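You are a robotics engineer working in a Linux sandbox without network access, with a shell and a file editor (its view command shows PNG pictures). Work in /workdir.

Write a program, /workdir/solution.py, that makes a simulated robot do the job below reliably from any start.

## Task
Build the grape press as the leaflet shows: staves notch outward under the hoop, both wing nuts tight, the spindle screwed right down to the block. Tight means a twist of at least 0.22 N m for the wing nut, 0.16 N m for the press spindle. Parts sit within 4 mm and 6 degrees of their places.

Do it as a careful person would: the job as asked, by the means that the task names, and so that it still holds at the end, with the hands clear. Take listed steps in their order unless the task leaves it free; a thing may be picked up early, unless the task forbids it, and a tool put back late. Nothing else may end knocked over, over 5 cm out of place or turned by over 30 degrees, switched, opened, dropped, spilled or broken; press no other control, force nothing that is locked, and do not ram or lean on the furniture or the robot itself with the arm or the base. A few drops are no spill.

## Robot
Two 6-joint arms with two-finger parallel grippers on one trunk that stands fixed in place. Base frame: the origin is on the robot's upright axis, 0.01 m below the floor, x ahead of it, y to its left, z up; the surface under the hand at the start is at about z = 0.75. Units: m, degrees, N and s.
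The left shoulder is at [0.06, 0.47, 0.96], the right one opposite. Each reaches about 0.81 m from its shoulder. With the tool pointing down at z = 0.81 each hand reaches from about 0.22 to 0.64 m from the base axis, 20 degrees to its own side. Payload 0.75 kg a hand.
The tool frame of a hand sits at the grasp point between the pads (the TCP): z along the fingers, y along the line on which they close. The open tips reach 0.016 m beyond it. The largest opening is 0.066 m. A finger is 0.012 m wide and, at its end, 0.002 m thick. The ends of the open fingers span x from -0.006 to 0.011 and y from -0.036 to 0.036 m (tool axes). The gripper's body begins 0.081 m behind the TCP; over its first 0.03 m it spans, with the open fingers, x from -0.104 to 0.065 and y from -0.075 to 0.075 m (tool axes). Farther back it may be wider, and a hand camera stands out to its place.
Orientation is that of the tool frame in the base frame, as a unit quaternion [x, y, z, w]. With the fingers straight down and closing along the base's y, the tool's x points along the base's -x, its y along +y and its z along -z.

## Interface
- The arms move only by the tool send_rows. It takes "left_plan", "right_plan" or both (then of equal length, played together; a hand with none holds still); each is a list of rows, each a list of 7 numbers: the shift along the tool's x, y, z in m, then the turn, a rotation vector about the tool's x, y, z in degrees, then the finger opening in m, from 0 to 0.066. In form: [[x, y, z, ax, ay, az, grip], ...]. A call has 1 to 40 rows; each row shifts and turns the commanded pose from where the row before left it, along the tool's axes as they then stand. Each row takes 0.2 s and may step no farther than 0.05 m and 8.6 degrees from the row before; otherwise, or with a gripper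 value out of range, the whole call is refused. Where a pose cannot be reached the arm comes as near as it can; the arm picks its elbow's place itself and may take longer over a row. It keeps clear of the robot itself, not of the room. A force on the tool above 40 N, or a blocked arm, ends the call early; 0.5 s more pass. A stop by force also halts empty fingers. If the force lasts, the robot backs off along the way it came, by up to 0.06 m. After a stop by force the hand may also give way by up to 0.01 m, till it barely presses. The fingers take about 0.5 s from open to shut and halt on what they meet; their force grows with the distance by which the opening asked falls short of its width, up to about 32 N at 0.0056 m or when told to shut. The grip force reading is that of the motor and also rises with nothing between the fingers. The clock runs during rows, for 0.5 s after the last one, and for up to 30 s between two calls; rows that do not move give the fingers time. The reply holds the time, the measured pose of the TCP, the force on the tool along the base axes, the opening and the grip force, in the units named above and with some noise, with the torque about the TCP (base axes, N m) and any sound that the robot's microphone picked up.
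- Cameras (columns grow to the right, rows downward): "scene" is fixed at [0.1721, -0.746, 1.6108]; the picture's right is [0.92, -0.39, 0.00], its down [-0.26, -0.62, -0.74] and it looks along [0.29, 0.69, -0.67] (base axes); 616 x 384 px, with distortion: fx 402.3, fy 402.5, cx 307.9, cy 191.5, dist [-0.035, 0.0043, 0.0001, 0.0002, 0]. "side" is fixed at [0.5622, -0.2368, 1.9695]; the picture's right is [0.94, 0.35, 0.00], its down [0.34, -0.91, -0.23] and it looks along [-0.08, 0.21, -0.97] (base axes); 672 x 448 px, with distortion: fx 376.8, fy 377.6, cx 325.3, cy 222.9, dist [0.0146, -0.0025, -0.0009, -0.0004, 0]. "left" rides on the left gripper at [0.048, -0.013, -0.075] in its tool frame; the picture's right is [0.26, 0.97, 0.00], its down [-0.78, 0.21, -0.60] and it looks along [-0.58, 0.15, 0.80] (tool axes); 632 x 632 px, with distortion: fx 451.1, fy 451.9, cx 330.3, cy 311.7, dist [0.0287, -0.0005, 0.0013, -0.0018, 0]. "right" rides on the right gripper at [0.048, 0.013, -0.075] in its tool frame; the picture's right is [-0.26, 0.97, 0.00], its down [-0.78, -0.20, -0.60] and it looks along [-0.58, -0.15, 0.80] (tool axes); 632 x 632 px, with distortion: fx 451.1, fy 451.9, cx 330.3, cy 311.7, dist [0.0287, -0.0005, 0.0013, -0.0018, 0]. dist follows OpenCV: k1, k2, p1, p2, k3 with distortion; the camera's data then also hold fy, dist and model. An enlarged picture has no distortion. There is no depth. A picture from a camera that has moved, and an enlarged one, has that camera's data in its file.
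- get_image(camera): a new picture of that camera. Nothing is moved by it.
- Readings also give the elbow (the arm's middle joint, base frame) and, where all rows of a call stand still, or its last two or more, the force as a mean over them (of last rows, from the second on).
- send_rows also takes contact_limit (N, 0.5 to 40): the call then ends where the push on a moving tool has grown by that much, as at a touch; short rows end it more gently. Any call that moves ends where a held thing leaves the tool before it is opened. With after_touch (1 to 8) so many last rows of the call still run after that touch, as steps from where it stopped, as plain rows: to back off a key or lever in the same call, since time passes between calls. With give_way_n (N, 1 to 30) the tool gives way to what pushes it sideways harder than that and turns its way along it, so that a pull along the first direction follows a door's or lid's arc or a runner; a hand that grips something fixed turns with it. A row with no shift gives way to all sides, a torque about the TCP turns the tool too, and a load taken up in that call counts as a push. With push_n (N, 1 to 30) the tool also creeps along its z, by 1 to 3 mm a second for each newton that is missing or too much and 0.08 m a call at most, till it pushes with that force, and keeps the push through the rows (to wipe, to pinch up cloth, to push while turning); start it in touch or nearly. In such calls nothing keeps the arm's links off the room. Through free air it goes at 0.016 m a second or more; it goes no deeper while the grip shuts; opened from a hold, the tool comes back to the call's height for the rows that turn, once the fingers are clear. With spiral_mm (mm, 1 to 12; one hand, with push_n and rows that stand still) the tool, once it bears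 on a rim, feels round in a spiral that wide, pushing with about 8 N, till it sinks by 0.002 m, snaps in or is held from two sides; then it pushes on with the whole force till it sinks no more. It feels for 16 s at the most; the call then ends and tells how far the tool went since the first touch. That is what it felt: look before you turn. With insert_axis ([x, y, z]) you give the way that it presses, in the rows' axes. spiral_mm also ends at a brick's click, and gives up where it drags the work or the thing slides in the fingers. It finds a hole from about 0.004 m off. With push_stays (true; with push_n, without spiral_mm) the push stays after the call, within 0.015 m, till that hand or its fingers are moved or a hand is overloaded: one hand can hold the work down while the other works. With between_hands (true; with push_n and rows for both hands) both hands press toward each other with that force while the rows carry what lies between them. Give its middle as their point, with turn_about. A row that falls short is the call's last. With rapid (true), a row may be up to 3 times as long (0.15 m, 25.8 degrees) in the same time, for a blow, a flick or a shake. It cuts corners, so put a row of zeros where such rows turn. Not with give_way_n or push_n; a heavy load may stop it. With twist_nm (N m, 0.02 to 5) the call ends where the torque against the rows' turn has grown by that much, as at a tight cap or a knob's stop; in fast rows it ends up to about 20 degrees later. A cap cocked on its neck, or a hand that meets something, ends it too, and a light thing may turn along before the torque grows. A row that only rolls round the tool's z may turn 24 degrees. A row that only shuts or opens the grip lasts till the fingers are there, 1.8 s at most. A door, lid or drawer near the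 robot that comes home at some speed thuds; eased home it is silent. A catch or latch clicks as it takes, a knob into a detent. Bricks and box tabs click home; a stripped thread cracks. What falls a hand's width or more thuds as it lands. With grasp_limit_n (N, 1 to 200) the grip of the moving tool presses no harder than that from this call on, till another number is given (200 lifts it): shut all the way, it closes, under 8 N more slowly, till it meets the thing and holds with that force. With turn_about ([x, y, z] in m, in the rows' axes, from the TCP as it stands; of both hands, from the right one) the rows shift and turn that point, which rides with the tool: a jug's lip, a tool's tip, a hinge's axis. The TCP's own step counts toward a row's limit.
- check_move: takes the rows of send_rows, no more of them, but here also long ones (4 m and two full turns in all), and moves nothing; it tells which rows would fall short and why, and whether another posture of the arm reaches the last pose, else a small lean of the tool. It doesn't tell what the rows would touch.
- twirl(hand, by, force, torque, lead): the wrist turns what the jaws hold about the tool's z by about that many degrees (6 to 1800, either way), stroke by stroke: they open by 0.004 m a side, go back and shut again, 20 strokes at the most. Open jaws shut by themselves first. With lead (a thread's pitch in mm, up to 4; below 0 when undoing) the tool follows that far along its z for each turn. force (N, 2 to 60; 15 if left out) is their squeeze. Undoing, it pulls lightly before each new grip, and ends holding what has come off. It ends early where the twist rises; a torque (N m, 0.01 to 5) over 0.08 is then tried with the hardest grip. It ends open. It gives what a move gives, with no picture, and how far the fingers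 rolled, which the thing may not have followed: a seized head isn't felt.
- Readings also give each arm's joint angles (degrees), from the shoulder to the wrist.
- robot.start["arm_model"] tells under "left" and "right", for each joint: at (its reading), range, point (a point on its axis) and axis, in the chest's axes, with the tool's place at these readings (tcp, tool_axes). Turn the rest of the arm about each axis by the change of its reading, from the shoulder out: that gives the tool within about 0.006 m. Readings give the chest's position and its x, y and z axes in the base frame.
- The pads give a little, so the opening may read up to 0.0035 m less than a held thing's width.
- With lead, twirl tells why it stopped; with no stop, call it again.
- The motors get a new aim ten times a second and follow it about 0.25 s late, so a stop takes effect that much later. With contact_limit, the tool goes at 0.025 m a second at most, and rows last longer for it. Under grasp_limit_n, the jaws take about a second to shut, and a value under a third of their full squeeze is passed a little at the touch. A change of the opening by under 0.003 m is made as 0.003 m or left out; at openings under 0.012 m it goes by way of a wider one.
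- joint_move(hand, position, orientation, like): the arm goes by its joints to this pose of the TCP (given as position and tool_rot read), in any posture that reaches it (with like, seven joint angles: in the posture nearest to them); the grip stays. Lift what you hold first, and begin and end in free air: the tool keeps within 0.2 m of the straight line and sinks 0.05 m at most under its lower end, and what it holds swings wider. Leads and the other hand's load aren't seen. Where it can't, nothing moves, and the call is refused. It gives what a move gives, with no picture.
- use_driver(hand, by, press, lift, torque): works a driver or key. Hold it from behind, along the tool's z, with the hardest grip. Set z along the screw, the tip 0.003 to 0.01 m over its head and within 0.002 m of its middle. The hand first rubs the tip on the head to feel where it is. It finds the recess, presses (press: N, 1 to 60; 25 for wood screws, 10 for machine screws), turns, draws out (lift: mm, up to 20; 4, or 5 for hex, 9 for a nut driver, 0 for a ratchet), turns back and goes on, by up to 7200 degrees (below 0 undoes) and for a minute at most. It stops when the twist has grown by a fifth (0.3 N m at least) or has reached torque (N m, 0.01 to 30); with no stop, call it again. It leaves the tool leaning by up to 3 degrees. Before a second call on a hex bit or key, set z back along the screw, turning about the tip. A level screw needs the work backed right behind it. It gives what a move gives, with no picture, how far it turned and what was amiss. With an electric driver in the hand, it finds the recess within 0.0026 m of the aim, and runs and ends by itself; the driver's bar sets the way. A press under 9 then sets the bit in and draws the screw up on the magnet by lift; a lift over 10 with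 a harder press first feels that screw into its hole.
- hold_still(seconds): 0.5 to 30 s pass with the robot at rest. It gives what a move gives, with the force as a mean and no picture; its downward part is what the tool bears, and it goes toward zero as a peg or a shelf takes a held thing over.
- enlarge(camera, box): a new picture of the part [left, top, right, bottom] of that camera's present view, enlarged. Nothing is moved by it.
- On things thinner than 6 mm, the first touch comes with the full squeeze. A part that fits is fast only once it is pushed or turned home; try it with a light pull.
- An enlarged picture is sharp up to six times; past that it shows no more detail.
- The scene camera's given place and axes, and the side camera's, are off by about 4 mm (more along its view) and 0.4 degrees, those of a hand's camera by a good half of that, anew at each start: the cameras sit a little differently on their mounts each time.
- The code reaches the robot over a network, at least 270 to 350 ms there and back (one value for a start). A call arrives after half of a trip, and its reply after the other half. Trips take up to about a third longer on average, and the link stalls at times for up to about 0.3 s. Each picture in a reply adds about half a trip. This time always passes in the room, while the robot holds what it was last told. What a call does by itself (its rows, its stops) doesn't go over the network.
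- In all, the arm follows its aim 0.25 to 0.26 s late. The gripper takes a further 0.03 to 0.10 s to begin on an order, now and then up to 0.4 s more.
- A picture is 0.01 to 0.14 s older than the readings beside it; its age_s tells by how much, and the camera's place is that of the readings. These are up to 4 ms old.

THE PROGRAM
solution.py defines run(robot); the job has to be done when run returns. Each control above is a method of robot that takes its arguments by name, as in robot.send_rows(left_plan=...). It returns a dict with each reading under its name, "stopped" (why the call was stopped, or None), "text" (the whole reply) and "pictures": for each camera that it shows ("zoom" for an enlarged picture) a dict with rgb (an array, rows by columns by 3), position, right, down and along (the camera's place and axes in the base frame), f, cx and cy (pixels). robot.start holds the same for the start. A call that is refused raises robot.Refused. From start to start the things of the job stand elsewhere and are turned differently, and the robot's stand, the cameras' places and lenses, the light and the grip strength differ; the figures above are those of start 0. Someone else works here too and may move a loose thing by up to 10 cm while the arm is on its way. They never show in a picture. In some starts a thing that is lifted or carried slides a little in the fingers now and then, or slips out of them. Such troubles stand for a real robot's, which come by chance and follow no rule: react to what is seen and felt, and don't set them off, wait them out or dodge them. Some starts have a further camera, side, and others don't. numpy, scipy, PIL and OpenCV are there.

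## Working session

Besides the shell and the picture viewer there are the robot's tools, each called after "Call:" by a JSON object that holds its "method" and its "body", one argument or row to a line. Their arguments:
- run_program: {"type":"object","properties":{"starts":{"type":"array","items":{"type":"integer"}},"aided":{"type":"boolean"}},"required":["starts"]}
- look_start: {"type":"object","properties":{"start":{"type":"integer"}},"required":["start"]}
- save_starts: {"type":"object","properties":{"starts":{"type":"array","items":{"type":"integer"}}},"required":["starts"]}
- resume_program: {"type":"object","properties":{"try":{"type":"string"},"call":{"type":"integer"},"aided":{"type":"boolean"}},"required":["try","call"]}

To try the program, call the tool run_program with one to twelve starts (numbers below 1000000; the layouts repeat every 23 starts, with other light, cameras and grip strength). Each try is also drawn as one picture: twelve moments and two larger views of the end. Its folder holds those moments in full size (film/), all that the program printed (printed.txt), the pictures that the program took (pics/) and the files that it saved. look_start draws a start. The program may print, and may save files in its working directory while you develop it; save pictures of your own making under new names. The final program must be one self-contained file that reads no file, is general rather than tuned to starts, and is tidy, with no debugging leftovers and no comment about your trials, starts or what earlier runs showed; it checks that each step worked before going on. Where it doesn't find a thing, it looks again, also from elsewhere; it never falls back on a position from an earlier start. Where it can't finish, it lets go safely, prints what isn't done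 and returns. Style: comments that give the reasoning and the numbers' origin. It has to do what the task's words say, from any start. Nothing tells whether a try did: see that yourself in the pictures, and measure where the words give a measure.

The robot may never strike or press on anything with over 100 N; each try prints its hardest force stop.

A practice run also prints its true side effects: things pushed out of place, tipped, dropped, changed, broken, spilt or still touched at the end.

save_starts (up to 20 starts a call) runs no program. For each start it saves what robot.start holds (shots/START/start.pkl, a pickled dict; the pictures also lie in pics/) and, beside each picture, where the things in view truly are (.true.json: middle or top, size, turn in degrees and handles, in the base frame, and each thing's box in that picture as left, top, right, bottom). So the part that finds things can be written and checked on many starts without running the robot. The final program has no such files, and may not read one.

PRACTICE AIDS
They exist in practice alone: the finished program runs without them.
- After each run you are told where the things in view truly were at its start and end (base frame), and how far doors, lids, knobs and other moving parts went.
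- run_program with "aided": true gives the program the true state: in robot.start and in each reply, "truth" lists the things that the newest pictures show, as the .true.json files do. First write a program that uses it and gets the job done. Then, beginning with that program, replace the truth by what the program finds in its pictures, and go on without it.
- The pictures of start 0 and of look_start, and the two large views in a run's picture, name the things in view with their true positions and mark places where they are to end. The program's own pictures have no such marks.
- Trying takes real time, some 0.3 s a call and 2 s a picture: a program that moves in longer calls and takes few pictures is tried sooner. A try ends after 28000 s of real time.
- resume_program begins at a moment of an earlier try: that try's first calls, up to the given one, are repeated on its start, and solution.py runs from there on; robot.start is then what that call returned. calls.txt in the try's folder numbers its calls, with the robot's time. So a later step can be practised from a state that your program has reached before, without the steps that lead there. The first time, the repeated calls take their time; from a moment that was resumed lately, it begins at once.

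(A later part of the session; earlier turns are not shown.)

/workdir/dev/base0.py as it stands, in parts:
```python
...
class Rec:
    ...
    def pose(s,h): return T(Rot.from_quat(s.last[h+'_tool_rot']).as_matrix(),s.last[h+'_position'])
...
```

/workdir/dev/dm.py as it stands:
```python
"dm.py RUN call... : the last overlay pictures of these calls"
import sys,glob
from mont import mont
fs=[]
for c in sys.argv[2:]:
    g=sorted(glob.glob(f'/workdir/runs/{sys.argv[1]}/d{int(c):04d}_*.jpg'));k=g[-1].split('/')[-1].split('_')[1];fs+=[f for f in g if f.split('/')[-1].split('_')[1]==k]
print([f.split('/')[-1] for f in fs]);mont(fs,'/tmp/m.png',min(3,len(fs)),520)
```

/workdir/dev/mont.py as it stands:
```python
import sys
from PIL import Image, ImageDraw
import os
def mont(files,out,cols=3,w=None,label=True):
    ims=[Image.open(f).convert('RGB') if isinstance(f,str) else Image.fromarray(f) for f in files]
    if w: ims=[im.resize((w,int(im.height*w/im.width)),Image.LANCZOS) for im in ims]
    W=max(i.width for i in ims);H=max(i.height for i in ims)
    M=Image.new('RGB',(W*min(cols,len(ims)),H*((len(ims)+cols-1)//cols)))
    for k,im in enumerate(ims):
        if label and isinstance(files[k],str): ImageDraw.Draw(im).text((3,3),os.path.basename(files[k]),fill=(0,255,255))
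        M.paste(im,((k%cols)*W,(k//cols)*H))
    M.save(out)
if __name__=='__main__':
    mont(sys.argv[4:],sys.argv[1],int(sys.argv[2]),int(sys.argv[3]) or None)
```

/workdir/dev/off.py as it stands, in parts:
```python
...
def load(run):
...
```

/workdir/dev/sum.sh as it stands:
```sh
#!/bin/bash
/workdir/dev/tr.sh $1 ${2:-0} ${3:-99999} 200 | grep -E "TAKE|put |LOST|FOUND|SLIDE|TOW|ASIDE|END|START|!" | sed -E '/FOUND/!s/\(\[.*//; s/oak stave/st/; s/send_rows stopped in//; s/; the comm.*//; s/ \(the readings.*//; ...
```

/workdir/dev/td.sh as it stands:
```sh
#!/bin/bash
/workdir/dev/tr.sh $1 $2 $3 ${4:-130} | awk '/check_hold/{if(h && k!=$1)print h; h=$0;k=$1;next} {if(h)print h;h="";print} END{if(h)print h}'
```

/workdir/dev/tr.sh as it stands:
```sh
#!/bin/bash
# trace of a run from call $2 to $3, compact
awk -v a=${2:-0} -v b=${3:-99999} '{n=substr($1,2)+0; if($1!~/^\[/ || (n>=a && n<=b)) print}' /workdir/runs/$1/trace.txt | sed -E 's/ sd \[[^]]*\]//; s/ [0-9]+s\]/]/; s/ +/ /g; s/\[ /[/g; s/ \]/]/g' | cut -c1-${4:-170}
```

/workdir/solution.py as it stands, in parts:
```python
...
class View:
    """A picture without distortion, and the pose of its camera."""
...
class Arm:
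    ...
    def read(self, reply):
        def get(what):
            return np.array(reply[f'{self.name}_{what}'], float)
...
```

```bash
cd /workdir; rm -f /tmp/m.png; dev/py dm.py 038_start34 611 631 664; grep -E "^(66[4-9]) " runs/038_start34/calls.txt | cut -c1-200; dev/td.sh 038_start34 757 830 130 | cut -c1-110 | head -24
```

```text
['d0611_108_check_hold0.jpg', 'd0631_110_check_hold0.jpg', 'd0664_118_check_hold0.jpg']
664 1158.0 s get_image
665 1159.4 s send_rows
666 1160.8 s send_rows
667 1162.6 s send_rows
668 1177.0 s send_rows
669 1178.1 s joint_move
[757] inspected oak stave [-251.9 1.1 9.1 90.1 174.]
[757] TAKE oak stave right 34.2 swivel 0 [-1.5 0. 74.] tilt 30 cost 53.8 final False at [-251.9 1.1 9.1 90.1 1
[759] settle True 1 [0. 0.1 -0.1 -0.1 -0. -0.2] q [55.7 40.8 87.3 40.6 44.5 -89.4]
[760] check_place sup 0.49 n 134 [-3. 5.5 0.3 0. 0. -0.1]
[761] settle True 1 [0.3 -0.8 -0.5 -0.3 0.1 -0.2] q [56.3 44.5 86.3 42.3 42.3 -91.1]
[762] check_place sup 0.51 n 172 [-1.2 1.8 0.9 -0.1 -0. -0.7]
[763] settle True 1 [0.6 0.4 0. 0.5 0.3 0.] q [56.4 44.6 86.2 43.3 42. -91.4]
[764] grip 0 gap 34.3
[766] check_hold sup 0.71 n 145 [-1.9 -1.6 -0.9 1.5 -0.4 -0.7]
[766] PUT oak stave [-204.5 -92. 7. 90. 101.7] gap 34.3
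[768] settle True 1 [0.9 1.1 1.3 0.3 -0.1 -0.1] q [50.8 40.8 91.1 -25.5 67.9 142.1]
[769] check_hold sup 0.52 n 143 [-1.8 -1. 3.1 -0.6 2.4 1.9]
[771] settle True 2 [-0.8 0.5 0.5 0.2 0.2 -0.2] q [51. 40.9 91.1 -25.5 68.3 142.1]
[777] settle True 6 [0.6 -0.1 0.9 0.1 -0.2 0.3] q [50.9 42.4 91.1 -26.4 66.8 142.8]
[778] lower [2.5 -0.8 0.1 0. -0. 0.4]
[779] lower [-0.9 -0.9 -0.1 0.2 0.3 0.4]
[780] check_hold sup 0.64 n 145 [-1.5 0.2 -3.6 -1.5 0.2 0.8]
[780] misfit [1.1 3.2 0.2 2.1]
[783] settle True 3 [0.1 1. -0.5 1.2 -1. 0.2] q [50.6 42.8 90.8 -25.5 66.5 142.]
[784] check_hold sup 0.65 n 146 [-0. 0.1 -0.1 -0.6 -0.1 0.4]
[785] settle True 1 [0.1 0.4 1.1 -0.1 -0. 0.1] q [50.6 43.6 89.4 -25. 68.4 140.9]
[786] lower [2.8 -0.4 -0.2 0.1 0.2 0.1]
[787] lower [2.5 -0.6 -0.2 0.1 0.2 0.2]
[788] lower [1.9 -0.6 0.1 0.3 0.6 0.4]
```

View /tmp/m.png

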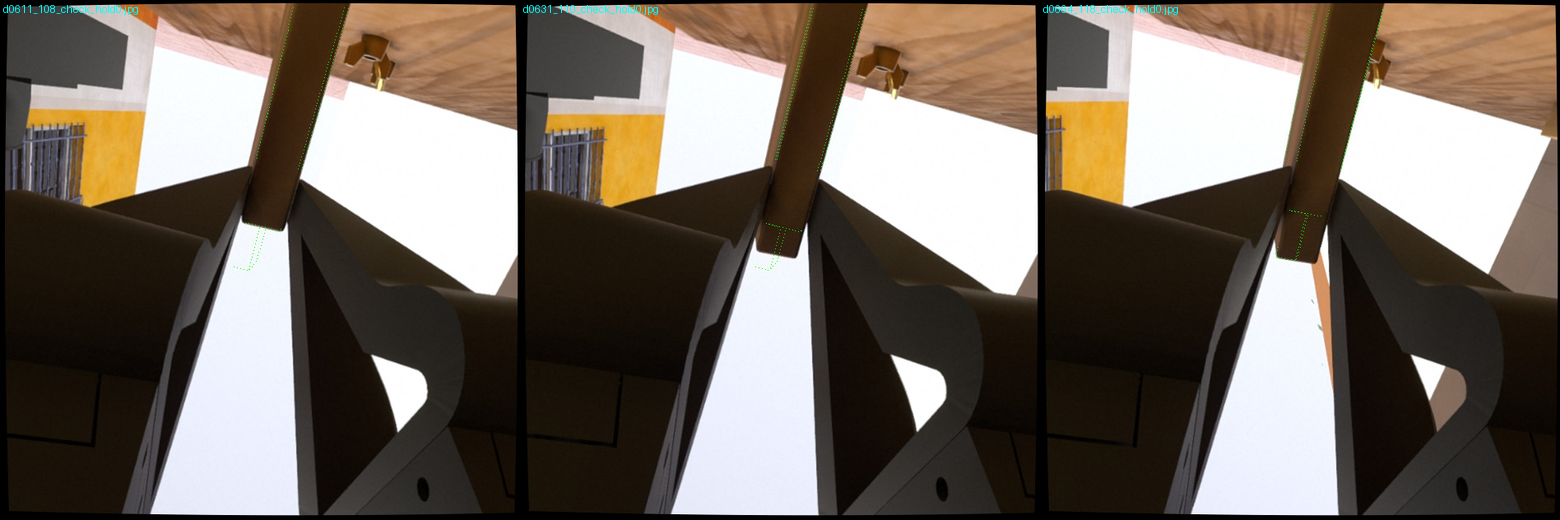

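```bash
cd /workdir; dev/td.sh 038_start2 326 342 130 | cut -c1-110; echo; dev/td.sh 038_start34 1704 1728 130 | cut -c1-110; dev/sum.sh 038_start25 | grep -B1 -A1 -E "LOST" | cut -c1-140
```

```text
[326] settle True 1 [0.5 0.1 0.4 0.1 0.2 0.1] q [65.6 39.5 79.1 -33.7 53.3 81.5]
[327] grip 0 gap 33.8
[329] check_hold sup 0.75 n 196 [0. 0.5 0.1 0.4 0.1 -0.2]
[329] PUT oak stave [38.7 38.7 36. 0. 45.] gap 33.8
[331] settle True 1 [0.5 -1.6 -0. -0.2 0. -0.] q [34. 40.5 61.6 4.3 47.9 -9.1]
[334] check_hold sup 0.69 n 316 [-0.2 -0.5 0.3 0.3 0.1 0.5]
[336] settle True 2 [-1. -0.2 0. -0.4 0.3 -0.] q [34.2 40.7 61.6 4.6 47.9 -9.4]
[338] settle True 2 [-0.4 0.3 -0.4 -0.2 0.3 0.2] q [34.1 41. 61.8 5. 47.4 -9.9]
[341] check_hold sup 0.73 n 313 [0. 0.2 0. 0. -0. 0.3]
[341] settle True 0 [-0.6 0.6 1.6 -0.1 0.4 -0.] q [34.1 41. 61.8 5. 47.4 -9.9]
[342] ! send_rows stopped in row 4 (right hand): the held thing left the tool; the commanded pose is now the m
[342] LOST oak stave [38.8 40.5 56.5 0.2 44.9] ['put', 'bring', 'settle', 'travel', 'follow', 'send']

[1704] check_place sup 0.81 n 219 [0.1 -0.2 -0.2 0. 0.2 -0.4]
[1704] settle True 0 [0.5 -0.3 0.8 -0.9 -0.3 0.4] q [49.8 29.1 104.8 69.9 37.7 -107.2]
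[1705] grip 0 gap 33.9
[1707] check_hold sup 0.83 n 188 [0.1 -0.1 -0.2 -0.3 -0.2 0.1]
[1707] PUT oak stave [54.8 0. 36. 0. -0.] gap 33.9
[1716] settle False 8 [-6.7 -8.2 -8.7 -0.7 0.4 0.1] q [46.2 61.8 14.7 -28.8 71.6 44.9]
[1719] check_hold sup 0.70 n 346 [-0.1 -0.1 -0. -1.6 0.4 -0.8]
[1727] settle False 8 [-7.8 -7.3 -6.1 -0.4 0.2 -0.] q [46.8 62. 14.8 -30.5 71.9 46.8]
[1728] ! send_rows stopped in row 7 (right hand): the held thing left the tool; the commanded pose is now the 
[1728] LOST oak stave [49.7 -6. 80.6 2. 0.2] ['put', 'bring', 'settle', 'travel', 'follow', 'send']
[147] ! send_rows heard: thud | stopped in row 14 (left hand): the held thing left the tool
[147] LOST st [-46.7 7.7 130.5 9.5 -27.3] ['put', 'drive', 'travel', 'follow', 'send']
[213] FOUND st [-261.7 58.2 6.9 89.8 158.3] ([0.31, 0.16, 0.75], -87.0, 90, [0.74, 0.76])
--
[595] !  row 5 (left hand): the held thing left the tool
[595] LOST iron hoop [-180.3 -175.2 53.9 1.3 64.9] ['fetch', 'take', 'travel', 'follow', 'send']
[609] FOUND iron hoop [-180.5 -175.1 0.6 0.6 64.5] ([0.31, -0.08, 0.75], -32.0, 0, [0.74, 0.75])
[615] iron hoop left 7.8 swivel 0 [73. 0. 7.] tilt 23 cost 0.3 final True at [-179.4 -173.6 0.9 0.3 64.4]  >16
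[659] LOST pressing block [166.1 -185.3 -0.6 0.3 5.] ['fetch', 'inspect']
[673] FOUND pressing block [142.5 -238.5 -0.5 0.3 2.] ([0.62, -0.18, 0.78], 120.0, 0, [0.74, 0.82])
--
[772] SLIDE 6 4.13 3.58
[773] LOST press beam [216.4 -364.8 9. 1. 99.7] ['fetch', 'take', 'travel', 'follow', 'send']
[787] FOUND press beam [278. -280.8 -0.5 0.2 104.] ([0.75, -0.23, 0.75], -173.0, 0, [0.74, 0.76])
--
[834] ! send_rows heard: thud | stopped in row 34 (right hand): the held thing left the tool
[834] LOST press beam [-10.9 -210.4 229. 41.9 103.6] ['put', 'drive', 'travel', 'follow', 'send']
[848] FOUND wing nut [-103.7 -246.1 -0.3 0.1 126.] ([0.38, -0.16, 0.75], 119.0, 0, [0.74, 0.76])
```

```bash
cd /workdir; cat > dev/replay.py <<'E'
"replay.py RUN : run that folder's program on its recorded replies and dump the vision events"
import sys,pickle,os,copy,types
import numpy as np,cv2
from off import load
run=sys.argv[1];src=open(f'/workdir/runs/{run}/solution.py').read().split('# ---- development layer')[0]
m=types.ModuleType('old');sys.modules['old']=m;exec(src,m.__dict__)
L,P=load(run);P={p['call']:p for p in P};EV=[];S={'n':0,'truth':L[0][2]['truth']}
class R:
    class Refused(Exception): pass
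    start=dict(L[0][2],pictures=pickle.load(open(f'/workdir/runs/{run}/first.pkl','rb')))
    def __getattr__(s,name):
        def f(**k):
            S['n']+=1;n,kw,q,i=L[S['n']];assert n==name,(S['n'],n,name);q=dict(q)
            if q.get('truth'): S['truth']=q['truth']
            q['pictures']={c:{**p,'rgb':cv2.imread(p['file'])[...,::-1].copy()} for c,p in q['pictures'].items()};return q
        return f
vi=m.View.__init__
def init(s,p): vi(s,p);s.meta={k:v for k,v in p.items() if k not in('rgb','state')}
m.View.__init__=init
def pack(v): return dict(meta=v.meta,pose=v.pose.copy(),free=cv2.imencode('.png',v.free)[1])
def wrap(fn):
    f=getattr(m,fn)
    def g(views,*a,**k):
        fr=sys._getframe(1);tag=fr.f_code.co_name;r=f(views,*a,**k)
        if tag in('check_hold','check_place','inspect','leave','check_thread') and not(EV and EV[-1]['call']==S['n'] and EV[-1]['tag']==tag):
            th=fr.f_locals['thing'];job=fr.f_locals['self'];arm=job.arms[int(views[0].meta['cam']=='right')]
            EV.append(dict(run=run,call=S['n'],tag=tag,kind=th.kind.name,pose=th.pose.copy(),views=[pack(v) for v in views],arm=arm.name,tool=arm.tool,truth=S['truth'],
                arms=[dict(joints=x.joints,faults=x.faults,gap=x.gap,mount=x.mount) for x in job.arms],things=[(t.kind.name,t.pose.copy(),t.seat) for t in job.scene.things if t is not th]))
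        return r
    setattr(m,fn,g)
wrap('locate');wrap('recognise')
try: m.run(R())
except (AssertionError,IndexError) as e: print('diverged',e)
print(run,S['n'],len(L),len(EV));pickle.dump(EV,open(f'/workdir/runs/{run}/events.pkl','wb'))
E
(for r in 34 41 26 2; do dev/py replay.py 038_start$r; done > /tmp/r0 2>&1 &) ; (for r in 38 25 3; do dev/py replay.py 038_start$r; done > /tmp/r1 2>&1 &) ; dev/td.sh 038_start26 505 541 200 | cut -c1-200 | uniq -f1 | head -30; grep -E "^(32[7-9]|33[0-9]|34[0-2]) " runs/038_start2/calls.txt | tr '\n' ';'
```

```text
[508] LEFT [-54.3 0.8 35.1 0.5 179.5]
[508] CKPT oak stave real 1349 cpu 236
[512] inspected iron hoop [207. 318. 0.7 0.4 80.9]
[512] TAKE iron hoop right 7.8 swivel -40 [-73. 0. 7.] tilt 53 cost 32.1 final True at [207. 318. 0.7 0.4 80.9] ([0.702, 0.004, 0.751], -13.0, 0, [0.744, 0.758])
[513] ! send_rows the right forearm leant on something, up to 12 N
[514] ! send_rows the right forearm leant on something, up to 20 N
[515] ! send_rows the right forearm leant on something, up to 29 N
[516] ! send_rows the right forearm leant on something, up to 32 N | hardest press of base, trunk or arm so far: 32 N
[517] ! send_rows the right forearm leant on something, up to 34 N | hardest press of base, trunk or arm so far: 34 N
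[519] ! send_rows the right forearm leant on something, up to 27 N | hardest press of base, trunk or arm so far: 34 N
[521] ! send_rows the right forearm leant on something, up to 29 N | hardest press of base, trunk or arm so far: 34 N
[521] settle False 8 [5.7 0.7 22. 0.8 -1.4 -0.3] q [31.2 64.1 47.3 15.8 14.8 -19.8]
[522] check_place sup 0.69 n 357 [0.1 -0.3 -0.6 0. 0.2 0.]
[523] ! send_rows the right forearm leant on something, up to 37 N | hardest press of base, trunk or arm so far: 34 N | stopped in row 7 (right hand): the arm was blocked (forearm on something outside
[524] ! send_rows the right forearm leant on something, up to 34 N | hardest press of base, trunk or arm so far: 34 N
[525] ! send_rows the right forearm leant on something, up to 40 N | hardest press of base, trunk or arm so far: 39 N | stopped in row 8 (right hand): the arm was blocked (forearm on something outside
[526] ! send_rows the right forearm leant on something, up to 36 N | hardest press of base, trunk or arm so far: 39 N | stopped in row 8 (right hand): the force on the tool passed its limit at 40 N (t
[527] ! send_rows the right forearm leant on something, up to 38 N | hardest press of base, trunk or arm so far: 39 N
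[528] ! send_rows the right forearm leant on something, up to 41 N | hardest press of base, trunk or arm so far: 41 N | stopped in row 3 (right hand): the arm was blocked (forearm on something outside
[529] ! send_rows the right forearm leant on something, up to 43 N | hardest press of base, trunk or arm so far: 43 N | stopped in row 7 (right hand): the arm was blocked (forearm on something outside
[530] ! send_rows the right forearm leant on something, up to 38 N | hardest press of base, trunk or arm so far: 43 N | stopped in row 8 (right hand): the force on the tool passed its limit at 40 N (t
[530] settle False 8 [13. 6.5 57.8 2.5 -3.7 -0.1] q [31.2 65.2 45.1 19.3 13.5 -23.2]
[531] check_place sup 0.67 n 286 [1.6 0.7 -0.1 0.2 0.2 1.2]
[532] ! send_rows right hand out of reach, approached as far as the arm can: row 7 (row 7: joint 2 at its end (1 is at the shoulder); short by 0.007 m and 1.0 degrees) | the right forearm leant on som
[533] ! send_rows right hand out of reach, approached as far as the arm can: row 7 (row 7: joint 2 at its end (1 is at the shoulder); short by 0.006 m and 0.0 degrees) | the right forearm leant on som
[534] ! send_rows the right forearm leant on something, up to 39 N | hardest press of base, trunk or arm so far: 43 N | stopped in row 9 (right hand): the force on the tool passed its limit at 40 N (t
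[535] ! send_rows right hand out of reach, approached as far as the arm can: row 7 (row 7: joint 2 at its end (1 is at the shoulder); short by 0.005 m and 0.0 degrees) | the right forearm leant on som
[536] ! send_rows right hand out of reach, approached as far as the arm can: row 7 (row 7: joint 2 at its end (1 is at the shoulder); short by 0.007 m and 1.0 degrees) | the right forearm leant on som
[537] ! send_rows the right forearm leant on something, up to 36 N | hardest press of base, trunk or arm so far: 43 N | stopped in row 9 (right hand): the force on the tool passed its limit at 40 N (t
[538] ! send_rows right hand out of reach, approached as far as the arm can: row 7 (row 7: joint 2 at its end (1 is at the shoulder); short by 0.005 m and 0.0 degrees) | the right forearm leant on som
327 575.1 s send_rows;328 576.9 s send_rows;329 577.3 s get_image;330 581.4 s send_rows;331 582.7 s send_rows;332 583.0 s get_image;333 583.5 s enlarge;334 584.0 s enlarge;335 585.9 s send_rows;336 587.2 s send_rows;337 588.5 s send_rows;338 589.8 s send_rows;339 590.1 s get_image;340 590.7 s enlarge;341 591.2 s enlarge;342 593.8 s send_rows;
```

```bash
cd /workdir; cat /tmp/r0 /tmp/r1 | tail -30; ls runs/038*/events.pkl; ps aux | grep -c replay; wc -l src/*; ls dev
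```

```text
5
   348 src/p1_shapes.py
   289 src/p2_vision.py
   309 src/p3_arm.py
   321 src/p4_plan.py
   246 src/p5_find.py
   206 src/p6_job.py
   153 src/p7_screw.py
   112 src/p8_run.py
  1984 total
b.sh
base0.py
build.py
core.py
dm.py
ed.py
findtest.py
g0.py
hull.npz
kin.py
layouts.pkl
mont.py
off.py
plantest.py
pv.py
py
replay.py
stands.pkl
stands.py
sum.sh
t1.py
t2.py
td.sh
tools.py
tr.sh
v0.py
x1.py
x2.py
x3.pyls: cannot access 'runs/038*/events.pkl': No such file or directory
```

```bash
cd /workdir; cat src/p0* src/p1_shapes.py
```

```text
"""Build the grape press with two soft, roughly calibrated arms.

The plan follows the leaflet: plate, eight staves, hoop, block, beam, wing nuts, spindle.

* Every thing has a mesh, and is found by laying the mesh's outline on the edges in pictures.
* The press base is screwed down, so it serves as the calibration target: pictures of it tell
  how far each arm and camera truly is from its readings.
* Grasps are chosen so that both ends of a carry are in reach and clear of everything else.
  Where no such grasp exists, the part is set down on a free spot and taken anew.
* The press stands too far off for an upright tool, so threads are turned by swinging the
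  leaning hand round the thread's axis, stroke by stroke.

Lengths are in mm and angles in degrees; only calls to the robot use metres. A pose is a 4 x 4
matrix. The sizes of the parts come from fitting these meshes to close pictures of them.
"""
import functools
import itertools
from collections import namedtuple

import cv2
import numpy as np
from numpy.linalg import inv, norm
from scipy.spatial.transform import Rotation

X, Y, Z = np.eye(3)
ORIGIN = np.zeros(3)


class Trouble(Exception):
    """A step did not work; the text says which."""


class Lost(Trouble):
    """A thing is not where it was, or has slipped out of the fingers."""

    def __init__(self, thing):
        super().__init__(f'the {thing.kind.name} keeps getting lost')
        self.thing = thing


# ---------------------------------------------------------------------------------------------
# Poses. All helpers also take stacks of vectors or poses.
# ---------------------------------------------------------------------------------------------

def shift(by):
    by = np.asarray(by, float)
    pose = np.zeros(by.shape[:-1] + (4, 4)) + np.eye(4)
    pose[..., :3, 3] = by
    return pose


def turn(by, about=ORIGIN):
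    """The pose that turns by a rotation vector about a point."""
    by = np.asarray(by, float)
    rot = Rotation.from_rotvec(by.reshape(-1, 3), degrees=True).as_matrix().reshape(by.shape + (3,))
    pose = shift(about - rot @ about)
    pose[..., :3, :3] = rot
    return pose


def yaw(angle, about=ORIGIN):
    return turn(np.multiply.outer(angle, Z), about)


def twist(six):
    """The pose for three shifts and a rotation vector."""
    return shift(six[..., :3]) @ turn(six[..., 3:])


def untwist(pose):
    rot = Rotation.from_matrix(pose[..., :3, :3]).as_rotvec(degrees=True)
    return np.concatenate([pose[..., :3, 3], rot], -1)


def above(pose, height):
    return shift(height * Z) @ pose


def place_of(pose):
    return pose[..., :3, 3]


def apply(pose, points):
    points = np.asarray(points)
    offset = place_of(pose) if points.ndim == 1 else place_of(pose)[..., None, :]
    return points @ np.swapaxes(pose[..., :3, :3], -1, -2) + offset


def heading(vector):
    return np.degrees(np.arctan2(vector[..., 1], vector[..., 0]))


def lean(pose):
    """The angle between a pose's z and the vertical."""
    return np.degrees(np.arccos(np.clip(pose[..., 2, 2], -1, 1)))


def wrap(angle, period=360):
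    return (angle + period / 2) % period - period / 2


# ---------------------------------------------------------------------------------------------
# Meshes (for seeing) and solids (for keeping clear)
# ---------------------------------------------------------------------------------------------

def lathe(profile, at=(0, 0), n=24):
    """A loft (a stack of rings of points) from (radius, height) pairs."""
    a = np.arange(n) * 2 * np.pi / n
    grow = 1 + (np.pi / n) ** 2 / 3  # gives the polygon the circle's mean radius
    return np.array([np.c_[at[0] + grow * r * np.cos(a), at[1] + grow * r * np.sin(a), np.full(n, z)]
                     for r, z in profile])


def prism(corners, z0, z1):
    corners = np.array(corners, float)
    middle = 0 * corners + corners.mean(0)
    return np.array([np.c_[ring, np.full(len(ring), z)]
                     for ring, z in ((middle, z0), (corners, z0), (corners, z1), (middle, z1))])


def slab(corners, half_width):
    """A prism along y, from corners in x and z."""
    return prism(corners, -half_width, half_width)[..., [0, 2, 1]] * [1, -1, 1]


def cuboid(x0, x1, y0, y1, z0, z1):
    return prism([(x0, y0), (x1, y0), (x1, y1), (x0, y1)], z0, z1)


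class Mesh:
    """Quads with their normals, and edges as (end, end, normal of one face, of the other)."""

    def __init__(self, lofts):
        quads, normals, edges = [], [], []
        for loft in lofts:
            beside = np.roll(loft, -1, 1)
            quad = np.stack([loft[:-1], beside[:-1], beside[1:], loft[1:]], 2)
            normal = np.cross(quad[:, :, 2] - quad[:, :, 0], quad[:, :, 3] - quad[:, :, 1])
            normal /= norm(normal, axis=2, keepdims=True) + 1e-12
            quads.append(quad.reshape(-1, 4, 3))
            normals.append(normal.reshape(-1, 3))
            edges.append(np.stack([loft[1:-1], beside[1:-1], normal[:-1], normal[1:]], 2))
            edges.append(np.stack([beside[:-1], beside[1:], normal, np.roll(normal, -1, 1)], 2))
        self.quads, self.normals = np.concatenate(quads), np.concatenate(normals)
        self.edges = np.concatenate([edge.reshape(-1, 4, 3) for edge in edges])
        self.sharp = (self.edges[:, 2] * self.edges[:, 3]).sum(1) < 0.72  # bent by more than 44 degrees
        self.corners = np.unique(self.quads.reshape(-1, 3).round(2), axis=0)
        self.middle = (self.corners.min(0) + self.corners.max(0)) / 2
        self.radius = norm(self.corners - self.middle, axis=1).max()

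    def dots(self, spacing):
        """Points all over the surface: of each cell of a grid, the outermost."""
        dots = []
        for a, b, c, d in self.quads:
            s = np.linspace(0, 1, int(2 * max(norm(b - a), norm(c - d)) / spacing) + 2)[:, None, None]
            t = np.linspace(0, 1, int(2 * max(norm(d - a), norm(c - b)) / spacing) + 2)[:, None]
            dots.append(((a + s * (b - a)) * (1 - t) + (d + s * (c - d)) * t).reshape(-1, 3))
        dots = np.concatenate(dots)
        dots = dots[np.argsort(-norm(dots - self.middle, axis=1))]
        return dots[np.unique(np.round(dots / spacing).astype(int), axis=0, return_index=True)[1]]


def box(x0, x1, y0, y1, z0, z1):
    return 'box', np.float32([x0, y0, z0]), np.float32([x1, y1, z1]), None


def tube(r0, r1, z0, z1, y=0):
    """A tube along z; with r0 = 0, a cylinder."""
    return 'tube', np.float32([r0 or -r1, z0]), np.float32([r1, z1]), y


def distance(solid, x, y, z):
    """How far points are from a solid; below 0 inside it."""
    form, low, high, axis_y = solid
    coords = (x, y, z) if form == 'box' else (np.sqrt(x * x + (y - axis_y) ** 2), z)
    beyond = [np.maximum(a - c, c - b) for a, b, c in zip(low, high, coords)]
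    return np.sqrt(sum(np.maximum(b, 0) ** 2 for b in beyond)) + np.minimum(np.max(beyond, 0), 0)


# ---------------------------------------------------------------------------------------------
# The things. Each has its origin under its middle when it stands as in the finished press.
# ---------------------------------------------------------------------------------------------

# Heights above the table, in the press; its x points away from the spout, the posts lie on y.
BOARD_TOP, POCKET_FLOOR, TRAY_TOP, COLLAR_TOP, STUD_TOP = 29.2, 36, 53.6, 165.3, 192.4
POST_Y, STAVE_RADIUS = 105, 54.8
# Heights in the parts.
PLATE_THICK, PLATE_HIGH, STAVE_STEP, STAVE_HIGH, BLOCK_HIGH = 11.8, 41, 81, 95, 85.2
BEAM_THICK, BOSS_TOP, KNOB_FOOT, KNOB_TOP = 16, 22, 70.8, 82.9
NUT_LEAD_IN, SPINDLE_LEAD_IN = 2, 26  # so far they slide on before the thread takes
RACK_HIGH, HOLDER_HIGH, LEAFLET_HIGH = 18, 28.4, 268


def base_mesh():
    lofts = [cuboid(-85, 85, -130, 130, 1, BOARD_TOP), cuboid(-104.7, -80, -11, 11, BOARD_TOP, POCKET_FLOOR),
             lathe([(0, BOARD_TOP), (82, BOARD_TOP), (82, 45.8), (77.5, 45.8), (77.5, POCKET_FLOOR),
                    (67.9, POCKET_FLOOR), (67.9, TRAY_TOP), (62.1, TRAY_TOP), (62.1, POCKET_FLOOR),
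                    (0, POCKET_FLOOR)], n=48)]
    # The pockets lie between a ring and an octagon, parted by wedges.
    corners = yaw(22.5 + 45 * np.arange(8))
    lofts.append(prism(apply(corners, 51.3 * X)[:, :2], POCKET_FLOOR, TRAY_TOP))
    wedge = prism([(50.4, -1.46), (61.9, -6.33), (61.9, 6.33), (50.4, 1.46)], POCKET_FLOOR, TRAY_TOP)
    lofts += [wedge @ corner[:3, :3].T for corner in corners]
    for side in (-1, 1):
        lofts.append(lathe([(0, BOARD_TOP), (13, BOARD_TOP), (13, 36), (8, 36), (8, 161.5), (11.1, 161.5),
                            (11.1, COLLAR_TOP), (4.75, COLLAR_TOP), (4.75, STUD_TOP - 1),
                            (3.85, STUD_TOP), (0, STUD_TOP)], (0, side * POST_Y)))
        lofts.append(cuboid(-104.7, -80, side * 12.5 - 1.5, side * 12.5 + 1.5, BOARD_TOP, 41))
    return Mesh(lofts)


def stave_mesh():
    """Flat towards -x; rounded and notched at the top towards +x, which is to face outward."""
    def section(apex, radius):
        arc = [(apex - radius + np.sqrt(radius ** 2 - y ** 2), y) for y in np.linspace(-17.1, 17.1, 9)]
        return [(-7, 17.1), (-7, -17.1)] + arc
    return Mesh([np.concatenate([prism(section(7, 57), 1, STAVE_STEP)[:3],
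                                 prism(section(1.15, 55), STAVE_STEP, STAVE_HIGH)[1:]])])


def hoop_mesh():
    wall = [(58.4, 0), (62.5, 0), (62.5, 14), (58.4, 14)]
    return Mesh([lathe(wall + wall[:2], n=48),
                 cuboid(62, 82.5, -3.9, 3.9, 0, 14), cuboid(-82.5, -62, -3.9, 3.9, 0, 14)])


def beam_mesh():
    boss = [(0, BEAM_THICK), (16, BEAM_THICK), (16, BOSS_TOP), (8.8, BOSS_TOP), (7.4, 20), (7.4, BEAM_THICK)]
    hole = [(5.7, BEAM_THICK + 0.05), (5.6, BEAM_THICK + 0.05), (5.6, 0)]
    return Mesh([cuboid(-18, 18, -125, 125, 0, BEAM_THICK), lathe(boss),
                 lathe(hole, (0, POST_Y)), lathe(hole, (0, -POST_Y))])


def nut_mesh():
    wing = slab([(8.7, 3.6), (19.9, 10.4), (20.5, 11.4), (20.6, 22.4), (13.8, 22.5), (7.5, 12.4)], 2.2)
    return Mesh([lathe([(5.1, 0), (10.5, 0), (9, 12.7), (5.1, 12.7), (5.1, 0)]), wing, wing * [-1, -1, 1]])


def spindle_mesh():
    knob = lathe([(0, 68), (26.7, KNOB_FOOT), (26.7, KNOB_TOP), (0, 85.6)], n=48)
    knob[..., :2] *= (1 - 0.068 * (1 - np.cos(np.arange(48) * np.pi / 4)))[:, None]  # six lobes
    ridges = [(r, z + dz) for z in np.arange(7.4, 60, 6) for r, dz in ((5.5, -2.3), (7, -0.8), (7, 0.8), (5.5, 2.3))]
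    return Mesh([knob, lathe([(0, 0), (5.5, 0), *ridges, (5.5, 59.1), (7, 60.6), (7, 69)], n=12)])


class Kind:
    """What things of one kind share.

    period: the turn about z after which it looks the same (0 for round things).
    tint: weights for the logarithms of red, green and blue that give about 1 more on it than on the table.
    pinches: where it can be taken; things without any are fixed.
    tips: the turns from upright that give the ways it can lie on the table.
    twins: the turns after which it looks nearly the same.
    """

    def __init__(self, name, mesh, solids, period=360, tint=None, pinches=(), tips=(ORIGIN,), twins=(), kg=0.04):
        self.name, self.mesh, self.solids, self.period = name, mesh, solids, period
        self.tint, self.pinches, self.kg = tint, pinches, kg
        self.dots = mesh.dots(8 if pinches else 20)
        self.few_dots = self.dots[::len(self.dots) // 40 + 1]
        self.twins = turn([ORIGIN, *twins], mesh.middle)
        self.rests = [shift(-apply(tip, mesh.corners)[:, 2].min() * Z) @ tip
                      for tip in turn(tips) @ shift(-mesh.middle[2] * Z)]


# The point between the fingertips, the line on which they close, the width there, how much less
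# firm it is (as a cost for planning), and how far the fingertips go past the point.
Pinch = namedtuple('Pinch', 'point line width cost bite', defaults=(0, 0))


def across(height, width, angles, cost=0):
    """Pinches across the z axis."""
    return [Pinch(height * Z, apply(yaw(angle), X), width, cost) for angle in angles]


PALE, OCHRE, RED, GREY = (-2, 2, 2), (0, 7, -7), (3, -3, 0), (-3, -0.5, 3)
BASE = Kind('press base', base_mesh(),
            [box(-85, 85, -130, 130, 0, BOARD_TOP), box(-105, -80, -14, 14, BOARD_TOP, 41),
             tube(0, 82, 0, 46), tube(0, 68, 0, TRAY_TOP)]
            + [tube(0, r, z0, z1, y) for y in (-POST_Y, POST_Y)
               for r, z0, z1 in ((8, 0, 162), (11, 161, COLLAR_TOP), (5, COLLAR_TOP, STUD_TOP))])
PLATE = Kind('pressing plate',
             Mesh([lathe([(0, 1.2), (45.3, 1.2), (45.3, PLATE_THICK), (12, PLATE_THICK), (12, 37.8),
                          (10.1, PLATE_HIGH), (0, PLATE_HIGH)], n=36)]),
             [tube(0, 45.3, 0, PLATE_THICK), tube(0, 12, 0, PLATE_HIGH)], 0, PALE,
             across(28, 24, range(0, 180, 15)))
STAVE = Kind('oak stave', stave_mesh(),
             [box(-7, 4.5, -17.1, 17.1, 0, STAVE_STEP), box(-7, 7, -10, 10, 0, STAVE_STEP),
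              box(-7, 0.5, -17.1, 17.1, 0, STAVE_HIGH)], 360, OCHRE,
             [Pinch((-0.4, y, 73), X, 13.6) for y in (-9, 0, 9)] + [Pinch((-3, y, 88.5), X, 8) for y in (-6, 0, 6)]
             + [Pinch((x, 0, z), Y, 34.2, cost) for x, z, cost in ((-1.5, 74, 0), (2, 75, 1), (-4.3, 89, 0))]
             # From corner to corner, for pockets that no arm faces; and lower down, for a stave that has fallen.
             + [Pinch((-1.3, 0, 71), apply(yaw(angle), Y), 36, 8, 7) for angle in (-19, 19)]
             + [Pinch((-1.5, y, z), line, width, 4) for z in (12, 45)
                for y, line, width in ((0, Y, 34.2), (-9, X, 13.6), (9, X, 13.6))],
             [ORIGIN, -90 * Y, 90 * Y, 90 * X, -90 * X], 180 * np.eye(3))
HOOP = Kind('iron hoop', hoop_mesh(),
            [tube(58.4, 62.5, 0, 14), box(62, 82.5, -3.9, 3.9, 0, 14), box(-82.5, -62, -3.9, 3.9, 0, 14)],
            180, GREY, [Pinch((side * x, 0, z), Y, 7.8, cost) for side in (-1, 1) for x, z, cost in ((73, 7, 0), (77, 9, 8))]
            + [Pinch(60.45 * way + 7 * Z, way, 4.1) for way in apply(yaw(np.arange(0, 360, 7.5)), X)], kg=0.2)
BLOCK = Kind('pressing block',
             Mesh([lathe([(0, 0), (22.8, 0), (22.8, 80.2), (21.1, 83.2), (14.1, 83.2), (14.1, BLOCK_HIGH),
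                          (0, BLOCK_HIGH)], n=32)]),
             [tube(0, 22.8, 0, BLOCK_HIGH)], 0, OCHRE,
             across(68, 45.6, range(0, 180, 15)), [ORIGIN, 90 * X], [180 * X], 0.1)
BEAM = Kind('press beam', beam_mesh(),
            [box(-18, 18, -125, 125, 0, BEAM_THICK), tube(0, 16, 0, BOSS_TOP)], 180, RED,
            across(8, 36, [0]) + across(20.5, 32, range(15, 180, 15), 1), kg=0.3)
NUT = Kind('wing nut', nut_mesh(), [tube(0, 10, 0, 12.7), box(-20.6, 20.6, -2.2, 2.2, 8, 22.5)], 180, OCHRE,
           across(7, 19.4, [90]))
SPINDLE = Kind('press spindle', spindle_mesh(), [tube(0, 7, 0, 71), tube(0, 26.3, KNOB_FOOT, KNOB_TOP)], 60,
               GREY, across(77, 52.6, [0, 60, 120]) + across(58, 14, range(0, 180, 20)) + across(42, 14, range(0, 180, 20))
               + [Pinch(apply(yaw(angle), (17, 0, 77)), Z, 14) for angle in range(0, 360, 30)],
               [75 * X, ORIGIN], [15 * Z, 30 * Z, 45 * Z], 0.1)
RACK_BARS = (-65, -53), (-37, 37), (53, 65)
RACK = Kind('stave rack', Mesh([cuboid(*span, -125, 125, 1, RACK_HIGH) for span in RACK_BARS]),
            [box(*span, -125, 125, 0, RACK_HIGH) for span in RACK_BARS], 180, PALE)
HOLDER = Kind('spindle holder',
              Mesh([cuboid(-22, 22, -30, 30, 1, HOLDER_HIGH),
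                    lathe([(7.3, HOLDER_HIGH + 0.05), (7.2, HOLDER_HIGH + 0.05), (7.2, 1)])]),
              [tube(7.3, 22, 0, HOLDER_HIGH)] + [box(-22, 22, y, y + 22, 0, HOLDER_HIGH) for y in (-30, 8)],
              180, PALE)
LEAFLET = Kind('leaflet', Mesh([slab([(0, 0), (3, 0), (151, LEAFLET_HIGH), (148, LEAFLET_HIGH)], 211)]),
               [box(0.55 * z, 193, -211, 211, z, z + 27) for z in range(0, LEAFLET_HIGH, 27)])
# The robot's own platform, in the base frame, grown by the 13 mm that the cameras may misplace the table by.
STAND = Kind('platform', Mesh([cuboid(-220, 193, -613, 613, 700, 848)]), [box(-220, 193, -613, 613, 700, 848)])

# In the order of searching: what is easy to see comes first and then misleads no more.
STOCK = {RACK: 1, HOOP: 1, PLATE: 1, BEAM: 1, HOLDER: 1, BLOCK: 1, NUT: 2, SPINDLE: 1, STAVE: 8}


class Thing:
    def __init__(self, kind, pose, seat=None):
        self.kind, self.pose = kind, pose
        self.seat = seat  # its pose in the finished press, once it is there

    @property
    def loose(self):
        """How much less sure its height and lean are than those of a thing that rests flat."""
        return 1 if max(rest[2, :3] @ self.pose[2, :3] for rest in self.kind.rests) > np.cos(np.radians(3)) else 8

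    @property
    def body(self):
        return self.kind.mesh, self.pose

    @property
    def middle(self):
        return apply(self.pose, self.kind.mesh.middle)cat: 'src/p0*': No such file or directory
```

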